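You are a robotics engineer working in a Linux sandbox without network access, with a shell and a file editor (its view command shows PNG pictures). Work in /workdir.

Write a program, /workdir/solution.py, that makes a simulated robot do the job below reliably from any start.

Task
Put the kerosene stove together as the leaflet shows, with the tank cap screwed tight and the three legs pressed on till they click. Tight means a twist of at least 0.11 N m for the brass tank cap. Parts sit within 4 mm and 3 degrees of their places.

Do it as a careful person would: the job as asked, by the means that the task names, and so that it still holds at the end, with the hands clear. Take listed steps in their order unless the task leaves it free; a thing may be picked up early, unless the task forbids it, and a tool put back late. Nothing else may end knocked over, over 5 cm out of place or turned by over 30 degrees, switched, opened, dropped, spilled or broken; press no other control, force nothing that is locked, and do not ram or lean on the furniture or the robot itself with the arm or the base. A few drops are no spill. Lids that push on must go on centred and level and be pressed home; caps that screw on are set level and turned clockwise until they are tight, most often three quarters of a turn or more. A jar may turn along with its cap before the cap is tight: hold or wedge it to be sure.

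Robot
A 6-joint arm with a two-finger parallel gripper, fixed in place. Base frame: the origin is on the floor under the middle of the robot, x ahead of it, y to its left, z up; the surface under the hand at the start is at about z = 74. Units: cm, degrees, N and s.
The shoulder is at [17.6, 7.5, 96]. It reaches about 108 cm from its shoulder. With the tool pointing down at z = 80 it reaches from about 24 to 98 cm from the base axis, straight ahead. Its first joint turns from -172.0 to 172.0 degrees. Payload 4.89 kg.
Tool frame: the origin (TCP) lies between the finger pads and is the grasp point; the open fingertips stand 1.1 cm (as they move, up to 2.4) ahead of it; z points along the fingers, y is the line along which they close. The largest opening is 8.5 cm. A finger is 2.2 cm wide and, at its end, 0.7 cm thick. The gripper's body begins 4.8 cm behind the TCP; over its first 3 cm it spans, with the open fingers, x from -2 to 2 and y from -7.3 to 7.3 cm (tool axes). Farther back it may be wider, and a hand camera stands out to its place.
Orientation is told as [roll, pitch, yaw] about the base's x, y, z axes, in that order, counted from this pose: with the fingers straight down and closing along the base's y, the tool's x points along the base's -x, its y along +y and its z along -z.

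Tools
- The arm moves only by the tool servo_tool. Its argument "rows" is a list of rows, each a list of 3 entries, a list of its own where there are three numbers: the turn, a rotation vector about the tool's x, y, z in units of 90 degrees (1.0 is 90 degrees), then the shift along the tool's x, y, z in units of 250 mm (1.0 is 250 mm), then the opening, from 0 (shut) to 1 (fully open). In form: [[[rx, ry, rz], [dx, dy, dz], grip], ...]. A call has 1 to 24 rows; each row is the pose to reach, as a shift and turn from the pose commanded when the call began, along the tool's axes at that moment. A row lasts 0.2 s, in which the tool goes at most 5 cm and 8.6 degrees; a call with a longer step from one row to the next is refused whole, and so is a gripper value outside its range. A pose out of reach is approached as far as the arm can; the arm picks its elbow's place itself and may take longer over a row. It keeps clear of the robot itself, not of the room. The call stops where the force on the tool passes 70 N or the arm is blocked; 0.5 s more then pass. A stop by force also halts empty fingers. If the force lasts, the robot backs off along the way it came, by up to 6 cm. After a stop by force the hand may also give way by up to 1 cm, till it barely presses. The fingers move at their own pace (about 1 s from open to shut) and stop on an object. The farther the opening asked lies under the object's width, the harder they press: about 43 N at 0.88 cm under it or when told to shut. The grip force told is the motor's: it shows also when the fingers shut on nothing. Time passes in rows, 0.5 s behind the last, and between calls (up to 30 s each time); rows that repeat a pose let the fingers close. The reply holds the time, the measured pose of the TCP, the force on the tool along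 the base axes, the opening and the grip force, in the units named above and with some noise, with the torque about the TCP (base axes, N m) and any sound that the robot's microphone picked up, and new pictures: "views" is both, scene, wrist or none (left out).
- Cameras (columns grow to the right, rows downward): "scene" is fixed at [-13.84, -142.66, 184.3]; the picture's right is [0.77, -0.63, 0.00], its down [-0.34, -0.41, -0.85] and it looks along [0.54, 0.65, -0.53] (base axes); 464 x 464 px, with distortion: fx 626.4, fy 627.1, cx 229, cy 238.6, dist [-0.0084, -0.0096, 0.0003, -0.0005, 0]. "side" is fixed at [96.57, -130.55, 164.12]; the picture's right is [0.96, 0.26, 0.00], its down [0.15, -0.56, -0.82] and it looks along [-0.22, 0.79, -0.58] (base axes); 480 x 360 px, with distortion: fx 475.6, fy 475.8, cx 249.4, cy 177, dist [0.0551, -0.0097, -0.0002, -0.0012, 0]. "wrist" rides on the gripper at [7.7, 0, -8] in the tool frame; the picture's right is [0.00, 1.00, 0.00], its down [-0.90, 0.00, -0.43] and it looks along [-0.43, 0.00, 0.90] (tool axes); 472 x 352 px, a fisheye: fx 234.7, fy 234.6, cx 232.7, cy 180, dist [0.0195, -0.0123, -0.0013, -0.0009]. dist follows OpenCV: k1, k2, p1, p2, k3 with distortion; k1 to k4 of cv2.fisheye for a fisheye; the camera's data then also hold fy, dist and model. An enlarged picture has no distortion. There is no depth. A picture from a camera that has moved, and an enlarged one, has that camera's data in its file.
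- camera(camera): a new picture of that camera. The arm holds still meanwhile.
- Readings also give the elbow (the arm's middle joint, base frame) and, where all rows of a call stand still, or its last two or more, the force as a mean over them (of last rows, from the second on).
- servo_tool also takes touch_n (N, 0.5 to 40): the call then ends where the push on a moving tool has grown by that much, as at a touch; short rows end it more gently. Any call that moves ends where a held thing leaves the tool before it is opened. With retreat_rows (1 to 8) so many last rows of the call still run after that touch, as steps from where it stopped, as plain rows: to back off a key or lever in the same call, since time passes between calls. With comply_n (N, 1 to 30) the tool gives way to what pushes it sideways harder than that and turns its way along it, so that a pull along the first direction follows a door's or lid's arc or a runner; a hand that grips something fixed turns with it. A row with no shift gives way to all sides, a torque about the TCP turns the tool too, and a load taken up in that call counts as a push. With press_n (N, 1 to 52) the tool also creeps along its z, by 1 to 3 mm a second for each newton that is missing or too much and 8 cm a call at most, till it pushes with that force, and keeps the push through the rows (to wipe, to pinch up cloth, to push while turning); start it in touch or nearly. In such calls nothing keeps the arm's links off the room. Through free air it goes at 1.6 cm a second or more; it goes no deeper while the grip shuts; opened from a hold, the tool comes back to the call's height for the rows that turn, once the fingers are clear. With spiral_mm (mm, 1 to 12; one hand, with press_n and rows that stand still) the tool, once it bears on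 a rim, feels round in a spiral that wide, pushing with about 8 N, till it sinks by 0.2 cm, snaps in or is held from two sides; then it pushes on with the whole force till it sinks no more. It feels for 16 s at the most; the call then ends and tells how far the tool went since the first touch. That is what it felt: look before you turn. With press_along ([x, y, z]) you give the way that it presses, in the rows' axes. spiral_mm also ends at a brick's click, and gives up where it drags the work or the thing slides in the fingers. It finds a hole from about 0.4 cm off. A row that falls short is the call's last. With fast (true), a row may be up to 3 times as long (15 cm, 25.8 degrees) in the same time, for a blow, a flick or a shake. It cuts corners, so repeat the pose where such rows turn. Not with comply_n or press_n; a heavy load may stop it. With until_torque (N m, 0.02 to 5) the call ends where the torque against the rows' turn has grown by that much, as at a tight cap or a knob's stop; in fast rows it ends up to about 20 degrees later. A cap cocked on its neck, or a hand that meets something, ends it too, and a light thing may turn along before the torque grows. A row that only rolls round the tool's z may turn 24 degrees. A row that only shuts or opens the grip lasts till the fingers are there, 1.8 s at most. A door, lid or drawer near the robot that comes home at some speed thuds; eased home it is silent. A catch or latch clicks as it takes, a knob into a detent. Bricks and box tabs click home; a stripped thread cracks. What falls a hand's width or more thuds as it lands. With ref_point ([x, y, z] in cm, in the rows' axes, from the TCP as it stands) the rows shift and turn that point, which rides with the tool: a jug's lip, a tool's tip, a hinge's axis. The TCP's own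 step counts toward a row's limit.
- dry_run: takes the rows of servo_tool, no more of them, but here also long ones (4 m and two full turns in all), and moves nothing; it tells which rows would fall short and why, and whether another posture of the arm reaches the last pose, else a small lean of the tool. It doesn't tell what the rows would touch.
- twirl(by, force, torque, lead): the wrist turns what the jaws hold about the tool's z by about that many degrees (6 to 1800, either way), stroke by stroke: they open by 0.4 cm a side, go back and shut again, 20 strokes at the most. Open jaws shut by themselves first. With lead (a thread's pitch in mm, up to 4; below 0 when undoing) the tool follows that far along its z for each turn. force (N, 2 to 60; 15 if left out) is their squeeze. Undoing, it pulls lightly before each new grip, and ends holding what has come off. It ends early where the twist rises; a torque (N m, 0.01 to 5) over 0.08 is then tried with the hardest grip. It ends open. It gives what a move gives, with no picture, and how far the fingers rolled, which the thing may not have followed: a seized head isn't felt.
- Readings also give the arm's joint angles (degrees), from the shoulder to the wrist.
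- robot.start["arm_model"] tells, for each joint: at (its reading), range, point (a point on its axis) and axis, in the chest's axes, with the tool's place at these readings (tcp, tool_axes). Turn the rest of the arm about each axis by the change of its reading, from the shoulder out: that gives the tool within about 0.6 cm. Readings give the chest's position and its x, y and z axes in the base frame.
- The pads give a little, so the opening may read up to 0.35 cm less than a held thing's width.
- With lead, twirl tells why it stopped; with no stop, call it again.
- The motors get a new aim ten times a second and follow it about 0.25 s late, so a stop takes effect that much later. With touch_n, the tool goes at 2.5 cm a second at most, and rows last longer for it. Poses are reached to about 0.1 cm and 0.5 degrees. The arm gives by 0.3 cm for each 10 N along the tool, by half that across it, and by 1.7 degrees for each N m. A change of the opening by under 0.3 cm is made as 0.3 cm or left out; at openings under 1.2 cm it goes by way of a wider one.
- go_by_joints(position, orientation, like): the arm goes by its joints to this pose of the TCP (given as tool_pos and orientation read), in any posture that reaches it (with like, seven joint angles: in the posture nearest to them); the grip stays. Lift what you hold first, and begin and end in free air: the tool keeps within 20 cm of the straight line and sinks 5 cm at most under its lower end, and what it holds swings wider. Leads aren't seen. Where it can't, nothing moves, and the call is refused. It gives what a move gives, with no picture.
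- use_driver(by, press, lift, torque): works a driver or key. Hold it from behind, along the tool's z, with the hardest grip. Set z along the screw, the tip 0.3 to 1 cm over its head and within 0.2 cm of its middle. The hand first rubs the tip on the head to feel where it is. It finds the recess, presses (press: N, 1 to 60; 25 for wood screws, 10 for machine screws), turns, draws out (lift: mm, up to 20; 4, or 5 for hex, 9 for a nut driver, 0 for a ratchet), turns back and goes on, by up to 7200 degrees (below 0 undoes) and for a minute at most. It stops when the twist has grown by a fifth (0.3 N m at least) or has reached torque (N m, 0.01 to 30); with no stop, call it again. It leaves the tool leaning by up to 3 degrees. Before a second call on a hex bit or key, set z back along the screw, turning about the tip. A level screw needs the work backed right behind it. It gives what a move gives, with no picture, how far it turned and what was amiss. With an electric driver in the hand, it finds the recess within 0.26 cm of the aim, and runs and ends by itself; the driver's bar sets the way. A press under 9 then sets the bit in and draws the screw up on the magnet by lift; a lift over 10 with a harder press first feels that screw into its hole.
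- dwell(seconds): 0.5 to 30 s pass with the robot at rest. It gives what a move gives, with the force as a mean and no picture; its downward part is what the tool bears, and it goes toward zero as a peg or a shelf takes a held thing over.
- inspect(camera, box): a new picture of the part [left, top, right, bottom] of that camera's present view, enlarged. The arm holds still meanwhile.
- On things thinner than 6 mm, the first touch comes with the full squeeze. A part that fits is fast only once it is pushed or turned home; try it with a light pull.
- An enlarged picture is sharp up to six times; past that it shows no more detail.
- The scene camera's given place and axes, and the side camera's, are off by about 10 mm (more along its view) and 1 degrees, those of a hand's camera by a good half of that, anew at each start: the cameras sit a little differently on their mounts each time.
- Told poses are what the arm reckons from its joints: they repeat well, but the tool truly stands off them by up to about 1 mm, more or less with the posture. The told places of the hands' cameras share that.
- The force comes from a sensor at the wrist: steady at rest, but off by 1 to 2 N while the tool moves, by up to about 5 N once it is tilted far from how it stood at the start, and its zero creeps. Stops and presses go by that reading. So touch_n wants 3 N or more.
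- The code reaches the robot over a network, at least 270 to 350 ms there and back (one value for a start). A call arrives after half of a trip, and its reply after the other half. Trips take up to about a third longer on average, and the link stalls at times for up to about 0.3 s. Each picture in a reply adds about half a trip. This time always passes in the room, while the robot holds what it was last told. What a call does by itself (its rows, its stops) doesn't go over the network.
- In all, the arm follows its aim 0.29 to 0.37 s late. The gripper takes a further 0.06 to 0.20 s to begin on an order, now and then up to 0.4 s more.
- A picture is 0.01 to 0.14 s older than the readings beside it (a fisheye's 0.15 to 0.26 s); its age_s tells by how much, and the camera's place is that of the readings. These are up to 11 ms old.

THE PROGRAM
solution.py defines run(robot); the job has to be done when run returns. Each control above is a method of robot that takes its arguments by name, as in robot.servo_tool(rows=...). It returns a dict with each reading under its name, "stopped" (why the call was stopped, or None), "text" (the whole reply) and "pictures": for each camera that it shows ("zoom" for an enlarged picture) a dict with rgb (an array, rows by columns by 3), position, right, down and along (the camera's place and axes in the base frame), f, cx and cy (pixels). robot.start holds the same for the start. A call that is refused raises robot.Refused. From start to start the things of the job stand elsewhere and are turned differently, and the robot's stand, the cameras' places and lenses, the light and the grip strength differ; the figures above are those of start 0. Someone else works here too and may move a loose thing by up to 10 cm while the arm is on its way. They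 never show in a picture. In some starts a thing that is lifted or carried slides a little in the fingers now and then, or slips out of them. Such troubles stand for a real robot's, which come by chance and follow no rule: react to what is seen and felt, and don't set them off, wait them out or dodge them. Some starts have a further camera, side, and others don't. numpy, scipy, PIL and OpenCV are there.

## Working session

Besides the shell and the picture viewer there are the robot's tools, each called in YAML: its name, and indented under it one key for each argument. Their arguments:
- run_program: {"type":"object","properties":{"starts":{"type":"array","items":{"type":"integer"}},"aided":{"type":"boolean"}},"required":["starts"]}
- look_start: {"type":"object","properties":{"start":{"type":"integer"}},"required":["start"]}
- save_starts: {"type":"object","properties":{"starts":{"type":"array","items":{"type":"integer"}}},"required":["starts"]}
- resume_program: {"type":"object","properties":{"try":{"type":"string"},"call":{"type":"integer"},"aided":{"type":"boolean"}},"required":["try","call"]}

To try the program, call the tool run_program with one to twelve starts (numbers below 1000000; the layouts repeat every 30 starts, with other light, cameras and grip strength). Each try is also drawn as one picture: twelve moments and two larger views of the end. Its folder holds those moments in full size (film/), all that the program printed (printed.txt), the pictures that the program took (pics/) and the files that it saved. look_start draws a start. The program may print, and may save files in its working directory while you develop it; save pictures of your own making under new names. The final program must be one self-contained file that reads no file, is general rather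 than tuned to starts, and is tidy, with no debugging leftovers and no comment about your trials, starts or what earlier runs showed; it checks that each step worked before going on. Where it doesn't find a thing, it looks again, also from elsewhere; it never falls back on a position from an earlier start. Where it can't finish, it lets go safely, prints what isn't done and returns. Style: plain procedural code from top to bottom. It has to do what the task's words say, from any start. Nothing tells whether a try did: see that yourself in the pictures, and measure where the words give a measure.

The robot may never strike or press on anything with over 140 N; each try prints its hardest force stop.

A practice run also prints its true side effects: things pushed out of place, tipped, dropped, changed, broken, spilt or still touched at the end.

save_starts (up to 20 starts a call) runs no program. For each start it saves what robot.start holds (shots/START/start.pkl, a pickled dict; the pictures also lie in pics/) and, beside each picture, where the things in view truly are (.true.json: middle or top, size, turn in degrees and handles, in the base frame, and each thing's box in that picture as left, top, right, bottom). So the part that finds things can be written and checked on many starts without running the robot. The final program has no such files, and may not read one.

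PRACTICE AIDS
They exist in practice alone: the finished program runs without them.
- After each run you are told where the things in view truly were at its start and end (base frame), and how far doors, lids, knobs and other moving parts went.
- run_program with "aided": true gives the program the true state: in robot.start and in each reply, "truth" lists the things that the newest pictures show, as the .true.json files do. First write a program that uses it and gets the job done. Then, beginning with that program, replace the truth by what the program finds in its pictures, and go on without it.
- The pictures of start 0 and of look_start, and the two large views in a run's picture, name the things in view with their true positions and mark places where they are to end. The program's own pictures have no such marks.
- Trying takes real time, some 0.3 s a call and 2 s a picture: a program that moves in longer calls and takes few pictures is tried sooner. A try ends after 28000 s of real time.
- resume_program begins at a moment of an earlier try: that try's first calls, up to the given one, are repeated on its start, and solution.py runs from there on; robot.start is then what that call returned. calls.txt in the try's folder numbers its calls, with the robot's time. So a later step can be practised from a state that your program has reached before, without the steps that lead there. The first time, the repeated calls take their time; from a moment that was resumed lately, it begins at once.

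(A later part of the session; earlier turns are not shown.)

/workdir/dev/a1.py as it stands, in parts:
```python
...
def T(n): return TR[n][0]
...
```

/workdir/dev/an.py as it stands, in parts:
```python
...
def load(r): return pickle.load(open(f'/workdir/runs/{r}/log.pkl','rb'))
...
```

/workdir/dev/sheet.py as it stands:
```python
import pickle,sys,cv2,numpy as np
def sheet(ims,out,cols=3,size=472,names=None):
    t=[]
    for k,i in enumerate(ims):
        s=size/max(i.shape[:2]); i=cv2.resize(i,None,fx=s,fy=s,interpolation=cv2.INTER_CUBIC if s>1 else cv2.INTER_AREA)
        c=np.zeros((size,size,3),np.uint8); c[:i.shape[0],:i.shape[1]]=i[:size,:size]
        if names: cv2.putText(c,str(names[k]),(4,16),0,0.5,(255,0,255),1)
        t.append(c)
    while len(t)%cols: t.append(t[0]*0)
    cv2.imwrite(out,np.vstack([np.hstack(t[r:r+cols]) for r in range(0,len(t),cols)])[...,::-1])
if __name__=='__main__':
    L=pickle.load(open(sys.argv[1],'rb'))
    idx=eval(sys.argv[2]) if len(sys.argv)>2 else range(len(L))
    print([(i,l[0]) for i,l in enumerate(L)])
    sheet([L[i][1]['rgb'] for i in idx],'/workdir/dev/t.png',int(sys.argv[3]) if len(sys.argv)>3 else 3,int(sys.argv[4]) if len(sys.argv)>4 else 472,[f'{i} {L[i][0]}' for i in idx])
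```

```bash
cd /workdir; cat > /tmp/a.py <<'EOF'
import pickle,glob,numpy as np,re
np.set_printoptions(suppress=True,legacy='1.25',precision=2)
for d in sorted(glob.glob('/workdir/runs/01[78]_start*')):
    L=pickle.load(open(d+'/log.pkl','rb')); print(d[-11:],len(L))
    prev={}
    for l in L:
        tag=l['tag']
        for k in ('gripped','carried','above'):
            if tag.startswith(k) and 'zoom' not in tag:
                n=tag[len(k)+1:]; ts=[t for t in l['truth'] if t['name']==n]
                if not ts: continue
                t=min(ts,key=lambda t:np.linalg.norm(l['pos']-t['centre'])); rel=l['axes'].T@(t['centre']-l['pos'])
                if k!='gripped' and n in prev and not (n=='stove leg' and k=='carried') and np.linalg.norm(rel-prev[n])>0.27: print('   slide',tag,rel-prev[n],'tilt',t['tilt'])
                if n=='stove leg' and k=='carried' and abs(rel[2]-3.92)>.2: print('   slide leg',rel)
                prev[n]=rel
    for line in open(d+'/printed.txt'):
        if re.search('LOST|CHANGED|spiral|left the|now|^move',line): print('   ',line[:170].strip())
EOF
python3 /tmp/a.py; grep -A7 -m1 "touch expect" runs/018_start3/printed.txt | cut -c1-150;  grep -A7 -m1 "touch expect" runs/018_start9/printed.txt | cut -c1-150
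```

```text
/017_start0 30
    touch expect 83.65: t=71.6 p=[64.72, -6.77, 83.57] o=[-0.1, -0.1, -0.2] F=[0.1, 0.0, 0.6] w=2.88 g=42.5 stopped in row 11: the force on the tool changed by as much as was
    move: t=162.9 p=[62.16, -21.91, 98.39] o=[0.0, -0.2, -30.0] F=[-0.2, 0.5, -0.7] w=0.0 g=32.1 stopped in row 4: the held thing left the tool; the commanded pose is now the
    LOST narrow flame sleeve: t=168.0 p=[75.01, -1.61, 93.6] o=[-0.3, -0.1, 0.1] F=[0.1, 0.3, 0.3] w=0.0 g=31.7 None
    now [([60.6, -24.9, 77.3], 0, [74.0, 80.6])]
    move: t=187.0 p=[62.31, -21.87, 99.11] o=[0.1, -0.3, -29.8] F=[0.5, 0.4, -0.5] w=0.0 g=34.9 stopped in row 4: the held thing left the tool; the commanded pose is now the
    LOST narrow flame sleeve: t=190.4 p=[74.94, -1.55, 93.64] o=[0.1, -0.1, 0.1] F=[-0.3, 0.8, 0.0] w=0.0 g=34.3 None
    now [([62.4, -22.9, 77.6], 90, [73.5, 81.7])]
/017_start2 76
   slide above wide flame sleeve [-0.06  0.03  0.33] tilt 0
   slide carried pan support [-0.    0.1   0.47] tilt 1
    touch expect 83.49: t=80.1 p=[64.73, -16.74, 84.06] o=[0.1, -0.3, -0.1] F=[0.0, -0.1, -0.4] w=2.87 g=59.3 stopped in row 8: the force on the tool changed by as much as wa
    spiral: t=98.3 p=[64.49, -16.67, 83.34] o=[0.0, -0.7, -2.4] F=[4.3, -1.0, 5.2] w=2.87 g=59.7 None
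    touch expect 90.63: t=192.8 p=[74.76, -11.74, 90.62] o=[0.0, -0.2, -0.1] F=[-0.2, -0.4, 0.3] w=0.44 g=56.3 stopped in row 12: the force on the tool changed by as much as
    touch expect 92.75: t=222.3 p=[74.99, -15.12, 92.76] o=[0.3, 0.1, -0.3] F=[0.2, 0.4, -0.5] w=1.36 g=59.5 stopped in row 12: the force on the tool changed by as much as wa
    touch expect 93.00: t=258.3 p=[74.74, -19.96, 93.01] o=[0.3, -0.1, 0.1] F=[-0.2, -0.1, -0.4] w=0.36 g=55.6 stopped in row 12: the force on the tool changed by as much as
    CHANGED 277.7 heat jacket [92.0, -64.2, 78.9] -> [93.3, -65.3, 81.9] 27 tcp [ 86.84 -60.31  84.35]
    touch expect 94.23: t=295.9 p=[74.8, -21.15, 94.24] o=[0.3, 0.3, -0.1] F=[0.2, 0.2, -0.9] w=0.36 g=56.2 stopped in row 12: the force on the tool changed by as much as was
    touch expect 90.27: t=328.8 p=[85.53, -15.29, 90.28] o=[0.2, -0.1, 49.0] F=[-0.3, 0.0, 0.2] w=1.68 g=58.9 stopped in row 11: the force on the tool changed by as much as w
    touch expect 90.23: t=371.3 p=[69.57, -5.65, 90.24] o=[0.3, -0.1, -60.9] F=[0.8, 0.1, -0.2] w=1.68 g=59.5 stopped in row 12: the force on the tool changed by as much as w
    touch expect 90.19: t=408.7 p=[69.16, -24.27, 90.24] o=[0.0, -0.1, 58.8] F=[0.3, 0.2, -0.5] w=1.68 g=59.0 stopped in row 11: the force on the tool changed by as much as w
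    touch expect 95.51: t=454.5 p=[71.66, -21.24, 95.52] o=[1.3, 0.1, -27.2] F=[0.1, 0.2, -2.8] w=0.32 g=55.8 stopped in row 12: the force on the tool changed by as much as w
    touch expect 96.50: t=486.9 p=[74.86, -15.02, 96.66] o=[-0.2, 0.0, 43.8] F=[-0.4, 0.4, -2.6] w=2.72 g=60.1 stopped in row 11: the force on the tool changed by as much as
    move: t=494.4 p=[79.87, -15.02, 111.9] o=[0.4, 14.1, 2.2] F=[-0.7, 0.3, -1.8] w=8.48 g=0.2 None
/018_start0 76
    touch expect 83.45: t=72.2 p=[64.66, -6.72, 83.43] o=[0.1, 0.0, -0.3] F=[-0.1, -0.2, 0.4] w=2.88 g=42.8 stopped in row 11: the force on the tool changed by as much as was
    touch expect 88.10: t=172.3 p=[74.99, -5.01, 88.07] o=[-0.2, 0.0, 0.2] F=[0.0, 0.6, 0.4] w=7.2 g=41.6 stopped in row 12: the force on the tool changed by as much as was a
    touch expect 92.87: t=203.2 p=[74.88, -5.13, 92.91] o=[0.2, 0.0, -0.3] F=[0.3, -0.1, 0.7] w=1.34 g=42.3 stopped in row 12: the force on the tool changed by as much as was
    move: t=226.4 p=[77.07, -53.29, 97.14] o=[0.0, -0.3, -45.1] F=[0.1, 0.6, -1.0] w=0.35 g=39.3 None
    touch expect 92.70: t=238.9 p=[75.02, -0.21, 92.75] o=[-0.1, -0.1, 0.0] F=[0.1, 0.4, 0.3] w=0.35 g=39.5 stopped in row 12: the force on the tool changed by as much as was
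    CHANGED 259.2 heat jacket [95.1, -54.8, 78.9] -> [96.3, -55.6, 81.2] 21 tcp [ 89.6  -51.41  84.48]
    touch expect 94.25: t=277.1 p=[74.91, -11.14, 94.19] o=[0.2, 0.0, 0.0] F=[0.5, 1.0, 0.2] w=0.38 g=39.3 stopped in row 13: the force on the tool changed by as much as was
    touch expect 90.16: t=312.2 p=[85.77, -5.23, 90.21] o=[0.0, 0.0, 49.0] F=[-0.1, 0.5, -0.2] w=1.63 g=41.9 stopped in row 11: the force on the tool changed by as much as wa
    touch expect 90.21: t=350.4 p=[69.66, 4.46, 90.25] o=[-0.2, 0.0, -61.1] F=[0.5, 0.5, 0.5] w=1.63 g=42.3 stopped in row 12: the force on the tool changed by as much as was
    touch expect 90.17: t=388.5 p=[69.49, -14.21, 90.22] o=[0.0, 0.1, 58.7] F=[-0.2, 0.7, 0.4] w=1.63 g=42.0 stopped in row 12: the force on the tool changed by as much as wa
    touch expect 95.50: t=432.9 p=[71.75, -11.29, 95.71] o=[1.5, 0.1, -27.9] F=[0.2, 0.2, -1.9] w=0.29 g=38.5 stopped in row 11: the force on the tool changed by as much as w
    touch expect 95.55: t=464.6 p=[74.9, -5.08, 95.49] o=[0.0, 0.1, 44.0] F=[0.3, 0.4, -1.3] w=2.69 g=42.6 stopped in row 12: the force on the tool changed by as much as was
/018_start1 78
    touch expect 83.44: t=79.5 p=[59.85, -1.66, 83.41] o=[0.1, 0.1, 0.0] F=[0.0, 0.2, 0.6] w=2.88 g=43.8 stopped in row 11: the force on the tool changed by as much as was as
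    CHANGED 164.1 narrow flame sleeve [54.9, -31.5, 77.3] -> [46.0, -34.2, 77.3] 0 tcp [ 54.93 -31.48  83.63]
    touch expect 88.37: t=197.5 p=[70.23, -0.14, 88.34] o=[-0.1, 0.1, 0.0] F=[0.6, 0.1, 0.2] w=7.13 g=42.2 stopped in row 12: the force on the tool changed by as much as was
    touch expect 92.81: t=229.3 p=[70.12, -0.26, 92.83] o=[-0.1, 0.1, 0.2] F=[0.0, 0.1, 0.7] w=1.37 g=43.8 stopped in row 11: the force on the tool changed by as much as was
    touch expect 92.79: t=265.9 p=[70.11, -5.18, 92.81] o=[0.0, 0.0, 0.0] F=[0.3, -0.2, 0.6] w=0.36 g=40.1 stopped in row 12: the force on the tool changed by as much as was
    move: t=290.9 p=[76.13, -53.71, 98.39] o=[-0.1, -0.1, -44.9] F=[-0.1, 0.3, -1.3] w=0.4 g=40.9 None
    touch expect 94.39: t=303.9 p=[70.13, -6.25, 94.31] o=[0.2, -0.2, -0.1] F=[-0.6, 0.5, 0.6] w=0.36 g=40.2 stopped in row 13: the force on the tool changed by as much as wa
    touch expect 90.16: t=339.4 p=[80.98, -0.57, 90.16] o=[0.0, -0.1, 47.9] F=[0.3, 0.5, 1.1] w=1.64 g=43.3 stopped in row 11: the force on the tool changed by as much as was
    touch expect 90.21: t=383.5 p=[65.04, 9.29, 90.23] o=[-0.1, 0.2, -61.9] F=[-0.1, 0.1, 1.0] w=1.64 g=42.8 stopped in row 11: the force on the tool changed by as much as wa
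    touch expect 90.15: t=425.2 p=[64.49, -9.38, 90.21] o=[0.0, -0.1, 57.8] F=[0.1, 0.2, 1.0] w=1.67 g=42.5 stopped in row 12: the force on the tool changed by as much as was
    touch expect 95.63: t=475.1 p=[67.11, -6.6, 95.42] o=[1.3, 0.1, -26.9] F=[0.2, 0.1, -1.4] w=0.36 g=40.3 stopped in row 13: the force on the tool changed by as much as was
    touch expect 95.47: t=511.2 p=[70.18, -0.25, 95.47] o=[0.1, -0.1, 43.1] F=[0.0, -0.1, -2.0] w=2.68 g=44.0 stopped in row 12: the force on the tool changed by as much as w
018_start12 78
   slide carried brass tank cap [ 0.02 -0.07  0.36] tilt 0
    touch expect 83.88: t=78.9 p=[54.77, 3.17, 83.82] o=[0.0, 0.1, 0.1] F=[-0.1, 0.2, 0.6] w=2.84 g=56.5 stopped in row 11: the force on the tool changed by as much as was as
    touch expect 88.00: t=184.4 p=[65.21, 4.58, 88.04] o=[0.0, 0.0, 0.0] F=[0.4, -0.2, 0.3] w=7.16 g=54.3 stopped in row 12: the force on the tool changed by as much as was a
    touch expect 92.80: t=216.3 p=[65.09, 4.54, 92.8] o=[0.0, 0.0, 0.0] F=[0.1, 0.0, 0.4] w=1.36 g=56.7 stopped in row 12: the force on the tool changed by as much as was ask
    touch expect 92.83: t=250.6 p=[65.22, 9.41, 92.75] o=[-0.1, 0.1, -0.1] F=[0.0, -0.5, 0.9] w=0.4 g=53.1 stopped in row 12: the force on the tool changed by as much as was
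    touch expect 94.29: t=286.8 p=[64.94, 10.73, 94.22] o=[-0.1, 0.0, -0.1] F=[0.5, -0.6, 0.2] w=0.32 g=52.4 stopped in row 12: the force on the tool changed by as much as wa
    touch expect 90.19: t=322.6 p=[75.87, 4.12, 90.22] o=[-0.1, -0.1, 47.2] F=[0.4, -0.2, 0.5] w=1.64 g=55.7 stopped in row 11: the force on the tool changed by as much as wa
    touch expect 90.26: t=363.9 p=[60.2, 14.15, 90.34] o=[0.0, 0.1, -63.2] F=[0.1, -0.6, 0.1] w=1.64 g=56.5 stopped in row 11: the force on the tool changed by as much as was
    touch expect 90.09: t=404.4 p=[59.22, -4.47, 90.25] o=[-0.2, -0.1, 57.1] F=[1.0, -1.9, -1.2] w=1.64 g=56.4 stopped in row 11: the force on the tool changed by as much as
    touch expect 95.53: t=448.1 p=[61.79, -1.58, 96.47] o=[1.6, 0.2, -28.2] F=[0.4, -1.2, -2.8] w=0.28 g=51.9 stopped in row 7: the force on the tool changed by as much as wa
    touch expect 95.58: t=454.6 p=[61.79, -1.57, 96.41] o=[1.6, 0.2, -28.3] F=[0.3, -1.1, -3.0] w=0.28 g=52.0 stopped in row 8: the force on the tool changed by as much as wa
    touch expect 95.63: t=461.1 p=[61.77, -1.59, 96.36] o=[1.6, 0.2, -28.3] F=[1.0, -1.0, -4.1] w=0.28 g=51.8 stopped in row 8: the force on the tool changed by as much as wa
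    touch expect 95.48: t=497.3 p=[65.11, 4.57, 95.42] o=[-0.2, -0.1, 41.9] F=[0.2, -1.0, -2.4] w=2.64 g=56.5 stopped in row 11: the force on the tool changed by as much as w
018_start19 78
   slide above narrow flame sleeve [ 0.06 -0.03  0.44] tilt 0
   slide above heat jacket [-0.04  0.05  0.33] tilt 1
   slide above stove leg [-0.03  0.03  0.33] tilt 0
    touch expect 83.42: t=78.3 p=[55.78, -8.01, 83.38] o=[0.1, 0.0, 0.2] F=[0.1, 0.2, 0.6] w=2.85 g=56.7 stopped in row 12: the force on the tool changed by as much as was as
    touch expect 88.57: t=174.2 p=[66.01, -5.85, 88.52] o=[0.0, 0.2, -0.3] F=[0.2, -1.0, 0.8] w=7.1 g=53.3 stopped in row 12: the force on the tool changed by as much as was
    touch expect 92.81: t=205.5 p=[65.98, -5.91, 92.85] o=[0.2, 0.0, -0.2] F=[0.5, -0.5, 1.0] w=1.34 g=56.2 stopped in row 12: the force on the tool changed by as much as was
    touch expect 92.80: t=242.3 p=[66.02, -10.75, 92.77] o=[0.1, -0.1, -0.1] F=[0.0, -0.7, 0.5] w=0.35 g=52.9 stopped in row 12: the force on the tool changed by as much as w
    CHANGED 256.0 heat jacket [71.7, -60.4, 78.9] -> [66.5, -52.4, 78.9] 0 tcp [ 66.38 -63.45  89.8 ]
    touch expect 94.61: t=287.2 p=[66.09, -11.99, 94.51] o=[0.0, 0.1, 0.0] F=[0.2, 0.1, 0.6] w=0.29 g=51.5 stopped in row 12: the force on the tool changed by as much as was
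    touch expect 90.20: t=321.8 p=[76.68, -5.59, 90.24] o=[-0.2, 0.0, 51.1] F=[0.0, -0.1, 0.8] w=1.66 g=56.7 stopped in row 12: the force on the tool changed by as much as wa
    touch expect 90.57: t=361.7 p=[60.35, 3.38, 90.65] o=[-0.1, -0.1, -59.1] F=[-0.2, -0.4, 0.4] w=1.66 g=56.3 stopped in row 11: the force on the tool changed by as much as
    touch expect 90.19: t=400.4 p=[60.82, -15.33, 90.25] o=[0.1, 0.1, 60.8] F=[0.7, -0.3, 0.3] w=1.66 g=55.6 stopped in row 11: the force on the tool changed by as much as wa
    touch expect 95.52: t=450.8 p=[62.99, 0.4, 95.55] o=[-1.4, -0.1, 25.0] F=[0.5, -0.3, -1.3] w=0.38 g=53.4 stopped in row 12: the force on the tool changed by as much as wa
    touch expect 95.50: t=487.4 p=[66.04, -5.95, 95.45] o=[0.1, -0.1, 46.0] F=[-0.1, -0.1, -1.6] w=2.69 g=56.6 stopped in row 12: the force on the tool changed by as much as
/018_start3 76
   slide above stove top ring [-0.1   0.22  0.85] tilt 5
   slide above pan support [-0.04 -0.01  0.55] tilt 0
    touch expect 83.52: t=79.0 p=[64.88, -1.85, 83.51] o=[-0.1, 0.2, -0.3] F=[0.6, 0.4, 0.4] w=2.84 g=59.0 stopped in row 11: the force on the tool changed by as much as was
    touch expect 88.06: t=183.3 p=[75.03, -0.85, 88.06] o=[0.1, -0.2, 0.0] F=[0.9, 0.3, 0.5] w=7.16 g=55.4 stopped in row 12: the force on the tool changed by as much as was
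    touch expect 92.86: t=215.8 p=[75.05, -1.0, 92.89] o=[0.0, 0.1, 0.1] F=[0.3, 0.5, 1.7] w=1.36 g=58.7 stopped in row 11: the force on the tool changed by as much as was as
    touch expect 92.86: t=252.6 p=[75.14, -5.71, 92.74] o=[0.1, 0.1, 0.1] F=[0.4, 0.1, 1.1] w=0.4 g=54.8 stopped in row 12: the force on the tool changed by as much as was as
    move: t=277.1 p=[78.12, -50.25, 99.64] o=[0.2, 0.0, -59.8] F=[0.8, 0.0, -0.9] w=0.4 g=55.4 None
    touch expect 94.47: t=289.6 p=[75.27, -7.06, 94.28] o=[0.0, 0.1, -0.4] F=[-0.4, -0.4, 1.0] w=0.4 g=54.8 stopped in row 12: the force on the tool changed by as much as was
    touch expect 90.08: t=324.2 p=[85.86, -1.88, 91.27] o=[0.0, 0.0, 44.8] F=[1.0, 0.8, -0.7] w=1.64 g=57.9 stopped in row 4: the force on the tool changed by as much as was
    spiral: t=342.8 p=[85.75, -1.98, 90.13] o=[-0.5, -0.2, 44.1] F=[3.4, 0.5, 5.0] w=1.64 g=58.1 None
    touch expect 90.21: t=386.2 p=[70.54, 8.94, 90.29] o=[0.2, 0.0, -65.0] F=[0.9, 0.7, 0.6] w=1.68 g=58.4 stopped in row 11: the force on the tool changed by as much as was
    touch expect 90.16: t=426.8 p=[68.94, -9.81, 90.17] o=[0.0, 0.2, 54.8] F=[0.6, 0.1, 0.8] w=1.68 g=57.9 stopped in row 11: the force on the tool changed by as much as was
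    touch expect 96.58: t=476.6 p=[72.75, 5.5, 96.62] o=[-1.3, 0.1, 20.9] F=[-0.6, -0.3, -2.1] w=0.2 g=52.8 stopped in row 12: the force on the tool changed by as much as was
    touch expect 95.99: t=510.8 p=[75.17, -0.84, 95.95] o=[-0.1, -0.2, 39.9] F=[0.3, 0.0, -1.6] w=2.68 g=59.1 stopped in row 12: the force on the tool changed by as much as w
/018_start5 79
    touch expect 83.58: t=80.6 p=[64.74, -1.81, 83.48] o=[0.2, -0.1, 0.1] F=[1.1, -0.6, -2.1] w=2.89 g=56.0 stopped in row 11: the force on the tool changed by as much as was
    touch expect 88.05: t=187.9 p=[75.05, -0.14, 88.03] o=[0.0, -0.4, -0.2] F=[0.1, 0.6, 0.1] w=7.11 g=53.7 stopped in row 11: the force on the tool changed by as much as was
    touch expect 92.88: t=220.1 p=[74.99, -0.13, 92.88] o=[0.0, -0.1, -0.2] F=[0.0, 0.2, 0.8] w=1.37 g=55.5 stopped in row 11: the force on the tool changed by as much as was
    touch expect 92.85: t=258.7 p=[75.03, 4.81, 92.76] o=[-0.1, -0.1, -0.3] F=[0.7, 0.4, -0.9] w=0.42 g=52.5 stopped in row 12: the force on the tool changed by as much as wa
    CHANGED 279.8 heat jacket [99.6, -48.2, 78.9] -> [101.0, -49.0, 81.4] 23 tcp [ 93.88 -45.3   84.55]
    touch expect 94.40: t=299.2 p=[74.94, -6.22, 94.35] o=[0.1, 0.2, -0.2] F=[0.5, 0.5, 0.0] w=0.3 g=51.0 stopped in row 13: the force on the tool changed by as much as was a
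    touch expect 90.15: t=335.3 p=[85.82, -0.1, 90.21] o=[-0.1, 0.0, 50.3] F=[0.1, 0.0, 0.0] w=1.67 g=55.4 stopped in row 11: the force on the tool changed by as much as was
    touch expect 90.29: t=375.9 p=[69.7, 9.29, 90.33] o=[-0.2, 0.0, -60.2] F=[0.3, -0.4, 0.2] w=1.67 g=55.0 stopped in row 12: the force on the tool changed by as much as was
    touch expect 90.19: t=419.0 p=[69.54, -9.47, 90.22] o=[0.0, 0.1, 60.0] F=[-0.2, 0.1, 0.7] w=1.63 g=55.0 stopped in row 12: the force on the tool changed by as much as was
    CHANGED 450.6 stove top ring [83.7, 33.5, 74.8] -> [88.4, 37.7, 74.8] 0 tcp [83.37 26.71 77.17]
    touch expect 95.51: t=488.6 p=[72.05, -6.45, 95.58] o=[1.3, 0.0, -25.2] F=[0.7, 0.3, -1.7] w=0.34 g=51.9 stopped in row 12: the force on the tool changed by as much as wa
    touch expect 95.46: t=523.7 p=[74.99, -0.11, 95.45] o=[-0.1, 0.0, 44.9] F=[0.4, 0.3, -1.8] w=2.7 g=55.8 stopped in row 12: the force on the tool changed by as much as was
/018_start8 79
    touch expect 83.49: t=75.8 p=[59.82, -6.76, 83.43] o=[0.1, 0.3, 0.1] F=[-0.1, -0.2, 1.0] w=2.88 g=52.9 stopped in row 11: the force on the tool changed by as much as was
    touch expect 88.07: t=180.5 p=[70.01, -5.06, 88.02] o=[0.0, 0.0, -0.1] F=[0.7, 0.2, 0.9] w=7.15 g=51.4 stopped in row 12: the force on the tool changed by as much as was
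    touch expect 92.88: t=212.7 p=[69.95, -5.13, 92.88] o=[0.1, 0.0, 0.0] F=[0.6, -0.5, 1.6] w=1.36 g=52.8 stopped in row 12: the force on the tool changed by as much as was
    touch expect 92.83: t=248.2 p=[70.24, -0.21, 92.77] o=[-0.2, 0.1, -0.3] F=[1.1, -0.1, 1.0] w=0.4 g=49.1 stopped in row 12: the force on the tool changed by as much as was
    touch expect 94.26: t=286.2 p=[69.94, -11.23, 94.21] o=[0.2, -0.1, 0.2] F=[1.1, -0.2, 1.4] w=0.35 g=49.0 stopped in row 12: the force on the tool changed by as much as wa
    touch expect 90.25: t=322.0 p=[80.84, -5.28, 90.22] o=[0.1, -0.3, 49.3] F=[0.9, -0.2, 1.5] w=1.65 g=51.9 stopped in row 11: the force on the tool changed by as much as wa
    touch expect 90.39: t=362.6 p=[64.81, 4.34, 90.38] o=[0.1, 0.3, -61.1] F=[0.5, 0.0, 0.8] w=1.67 g=51.8 stopped in row 12: the force on the tool changed by as much as was
    touch expect 90.23: t=402.8 p=[64.44, -14.47, 90.27] o=[-0.2, 0.0, 59.1] F=[0.9, 0.1, 1.7] w=1.67 g=52.2 stopped in row 12: the force on the tool changed by as much as wa
    at: t=434.5 p=[72.96, 31.2, 78.13] o=[-0.1, 0.1, 28.0] F=[0.8, 0.2, 2.0] w=1.8 g=0.1 stopped in row 10: the force on the tool changed by as much as was asked; the command
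    CHANGED 436.3 stove top ring [76.1, 25.2, 74.8] -> [80.8, 32.0, 74.8] 0 tcp [72.96 31.2  78.13]
    touch expect 95.52: t=471.8 p=[67.3, 1.31, 95.57] o=[-1.4, 0.1, 24.0] F=[0.9, -0.2, -1.1] w=0.35 g=48.8 stopped in row 12: the force on the tool changed by as much as was
    touch expect 95.39: t=506.1 p=[69.97, -5.05, 95.37] o=[0.0, 0.0, 44.1] F=[0.4, -0.5, -1.2] w=2.68 g=52.4 stopped in row 12: the force on the tool changed by as much as wa
/018_start9 78
   slide above narrow flame sleeve [ 0.06 -0.06  0.58] tilt 0
   slide leg [ 0.03 -0.03  4.4 ]
    touch expect 83.51: t=76.3 p=[59.68, -6.88, 83.45] o=[0.1, 0.0, 0.1] F=[0.1, -0.1, 0.7] w=2.87 g=58.5 stopped in row 12: the force on the tool changed by as much as was a
    touch expect 88.61: t=178.4 p=[70.1, -5.83, 88.62] o=[0.1, -0.1, 0.0] F=[0.4, -0.2, 0.3] w=7.13 g=56.2 stopped in row 12: the force on the tool changed by as much as was
    touch expect 92.87: t=208.9 p=[70.03, -5.84, 92.88] o=[0.2, 0.0, -0.3] F=[0.2, 0.2, 0.3] w=1.36 g=59.2 stopped in row 12: the force on the tool changed by as much as was
    CHANGED 221.3 wide flame sleeve [46.6, -35.9, 78.1] -> [40.7, -28.4, 78.1] 0 tcp [ 42.36 -38.34  88.35]
    touch expect 92.84: t=251.8 p=[70.17, -1.01, 92.77] o=[0.1, 0.0, -0.2] F=[0.2, 0.8, 0.2] w=0.35 g=54.2 stopped in row 12: the force on the tool changed by as much as was
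    move: t=273.7 p=[80.42, -46.97, 99.71] o=[0.0, -0.4, -44.7] F=[0.3, 0.1, -1.7] w=0.41 g=55.0 None
    touch expect 94.32: t=286.2 p=[70.19, 0.18, 94.29] o=[-0.1, -0.1, -0.4] F=[0.2, 0.3, 0.0] w=0.41 g=55.3 stopped in row 12: the force on the tool changed by as much as was
    touch expect 90.15: t=320.8 p=[80.86, -6.73, 90.28] o=[-0.3, 0.0, 45.2] F=[0.8, -0.2, 0.5] w=1.68 g=58.6 stopped in row 12: the force on the tool changed by as much as wa
    touch expect 90.19: t=360.6 p=[65.47, 4.09, 90.21] o=[-0.1, 0.1, -64.9] F=[0.3, 0.5, 0.5] w=1.68 g=57.9 stopped in row 11: the force on the tool changed by as much as was
    touch expect 90.68: t=399.8 p=[63.96, -14.68, 90.73] o=[0.1, 0.3, 54.9] F=[-0.1, 0.0, 0.4] w=1.68 g=57.8 stopped in row 11: the force on the tool changed by as much as wa
    touch expect 95.51: t=449.4 p=[66.6, -12.04, 95.59] o=[1.6, -0.1, -30.5] F=[0.2, 0.7, -1.9] w=0.32 g=54.6 stopped in row 11: the force on the tool changed by as much as w
    touch expect 95.38: t=482.2 p=[70.1, -5.9, 95.38] o=[-0.1, 0.1, 40.2] F=[0.3, -0.1, -2.1] w=2.64 g=59.3 stopped in row 11: the force on the tool changed by as much as was
touch expect 83.52: t=79.0 p=[64.88, -1.85, 83.51] o=[-0.1, 0.2, -0.3] F=[0.6, 0.4, 0.4] w=2.84 g=59.0 stopped in row 11: the force on the tool change
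turn: t=81.8 p=[64.86, -1.89, 83.43] o=[0.0, 0.2, -120.2] F=[-1.0, -2.5, 3.8] w=2.84 g=59.0 None
twirl: t=112.3 p=[64.85, -1.86, 83.25] o=[-0.3, 0.1, -160.2] F=[0.4, -0.6, 0.5] w=4.24 g=0.1 None
twirl: t=149.4 p=[64.87, -1.82, 83.2] o=[-0.1, 0.1, -9.4] F=[0.4, 0.0, 0.9] w=4.24 g=0.2 the twist at the wrist rose to the torque asked for
       brass tank cap [64.8, -1.8, 81.2] rel [0.06 0.03 8.99] yaw -82.0 tilt 0 [80.4, 81.9]
pick narrow flame sleeve [ 66.5 -28.4  78.6] [-30.   0.  -0.   0.] clear 4.1
at: t=164.9 p=[66.47, -28.43, 78.65] o=[0.1, -0.1, -30.2] F=[0.1, 0.5, 0.5] w=8.53 g=0.1 None
grip: t=167.0 p=[66.47, -28.43, 78.67] o=[0.1, -0.1, -30.2] F=[0.4, 0.4, 0.9] w=7.21 g=55.8 None
touch expect 83.51: t=76.3 p=[59.68, -6.88, 83.45] o=[0.1, 0.0, 0.1] F=[0.1, -0.1, 0.7] w=2.87 g=58.5 stopped in row 12: the force on the tool changed
turn: t=79.0 p=[59.74, -6.81, 83.37] o=[0.1, 0.1, -120.0] F=[-0.3, 0.2, 3.1] w=2.87 g=58.7 None
twirl: t=108.8 p=[59.75, -6.88, 83.18] o=[-0.3, 0.2, -160.1] F=[0.2, 0.2, 0.1] w=4.21 g=0.1 None
twirl: t=145.2 p=[59.7, -6.81, 83.1] o=[0.3, 0.1, -8.7] F=[-0.3, -0.5, -0.1] w=4.23 g=0.1 the twist at the wrist rose to the torque asked for
       brass tank cap [59.7, -6.8, 81.2] rel [-0.02 -0.02  8.88] yaw -170.0 tilt 0 [80.4, 81.9]
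pick narrow flame sleeve [ 60.3 -34.3  78.6] [-45.   0.  -0.   0.] clear 3.0
at: t=160.6 p=[60.3, -34.31, 78.58] o=[0.0, 0.1, -45.0] F=[1.0, -0.3, 0.4] w=8.53 g=0.1 None
grip: t=162.6 p=[60.3, -34.31, 78.61] o=[0.1, 0.0, -45.0] F=[0.6, -0.2, 0.9] w=7.13 g=57.1 None
```

```bash
cd /workdir; cat > dev/sh.py <<'EOF'
import pickle,sys
sys.path.insert(0,'/workdir/dev')
from sheet import sheet
ims=[];names=[]
for r in sys.argv[1].split(','):
    L=pickle.load(open(f'/workdir/runs/{r}/log.pkl','rb'))
    for i in eval(sys.argv[2]): ims.append(L[i]['cam']['rgb']); names.append(f"{r[-2:]} {i} {L[i]['tag']}")
print([(i,l['tag']) for i,l in enumerate(L)] if len(sys.argv)>5 else '')
sheet(ims,'/workdir/dev/t.png',int(sys.argv[3]),int(sys.argv[4]),names)
EOF
python3 dev/sh.py 018_start8,018_start19 "[0,1,2,3,4,6,7,8]" 4 472 x
```

```text
[(0, 'survey'), (1, 'survey'), (2, 'survey'), (3, 'survey'), (4, 'survey'), (5, 'survey'), (6, 'calib'), (7, 'calib'), (8, 'calib'), (9, 'calib'), (10, 'calib'), (11, 'look brass tank cap'), (12, 'hover brass tank cap'), (13, 'gripped brass tank cap'), (14, 'carried brass tank cap'), (15, 'above brass tank cap'), (16, 'above brass tank cap zoom'), (17, 'placed brass tank cap'), (18, 'look narrow flame sleeve'), (19, 'hover narrow flame sleeve'), (20, 'gripped narrow flame sleeve'), (21, 'carried narrow flame sleeve'), (22, 'above narrow flame sleeve'), (23, 'placed narrow flame sleeve'), (24, 'look flame spreader'), (25, 'hover flame spreader'), (26, 'gripped flame spreader'), (27, 'carried flame spreader'), (28, 'above flame spreader'), (29, 'placed flame spreader'), (30, 'look wide flame sleeve'), (31, 'hover wide flame sleeve'), (32, 'gripped wide flame sleeve'), (33, 'carried wide flame sleeve'), (34, 'above wide flame sleeve'), (35, 'placed wide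 flame sleeve'), (36, 'look heat jacket'), (37, 'hover heat jacket'), (38, 'look heat jacket'), (39, 'hover heat jacket'), (40, 'gripped heat jacket'), (41, 'carried heat jacket'), (42, 'above heat jacket'), (43, 'placed heat jacket'), (44, 'look leg'), (45, 'hover leg'), (46, 'carried stove leg'), (47, 'above stove leg'), (48, 'above stove leg zoom'), (49, 'placed leg'), (50, 'look leg'), (51, 'hover leg'), (52, 'carried stove leg'), (53, 'above stove leg'), (54, 'above stove leg zoom'), (55, 'placed leg'), (56, 'look leg'), (57, 'hover leg'), (58, 'carried stove leg'), (59, 'above stove leg'), (60, 'above stove leg zoom'), (61, 'placed leg'), (62, 'pins'), (63, 'pins'), (64, 'look stove top ring'), (65, 'hover stove top ring'), (66, 'gripped stove top ring'), (67, 'lifted ring'), (68, 'carried stove top ring'), (69, 'above stove top ring'), (70, 'placed stove top ring'), (71, 'look pan support'), (72, 'hover pan support'), (73, 'gripped pan support'), (74, 'carried pan support'), (75, 'above pan support'), (76, 'placed pan support'), (77, 'done')]
```

View /workdir/dev/t.png

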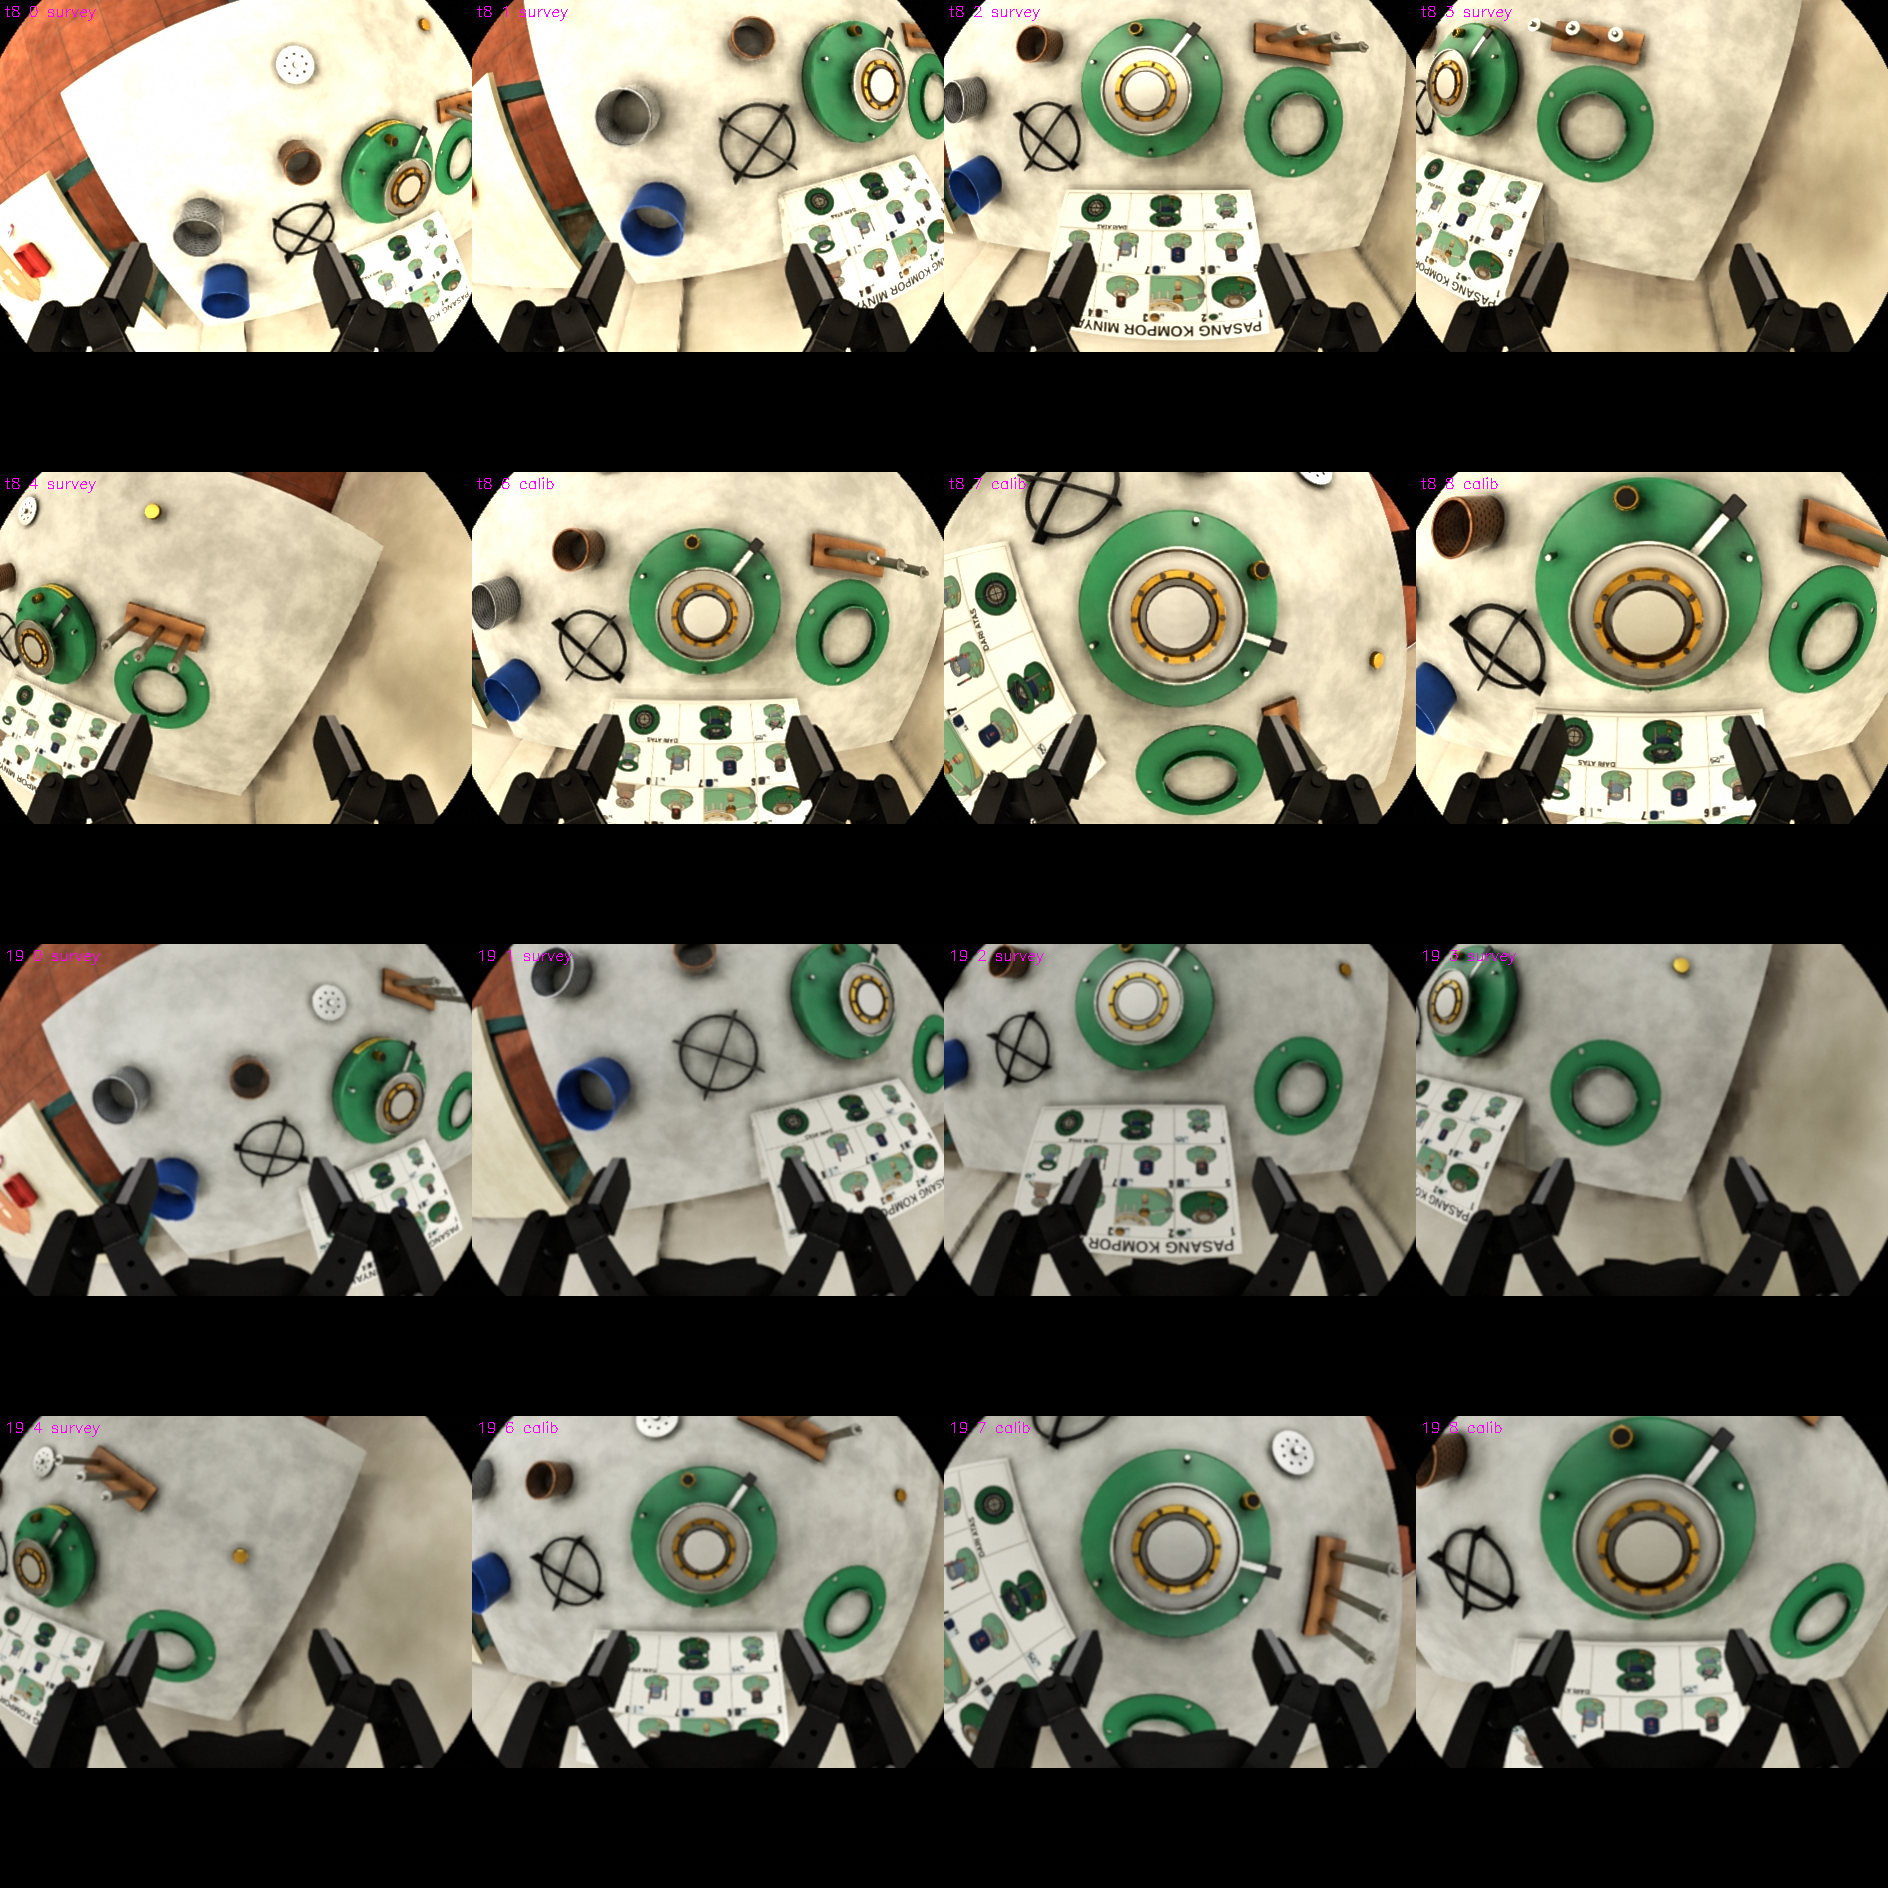

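```bash
cd /workdir; python3 dev/sh.py 018_start19 "[11,12,13,15,16,17,19,20,22,23,25,26,28,29,31,32]" 4 472
```

```text
(no output)
```

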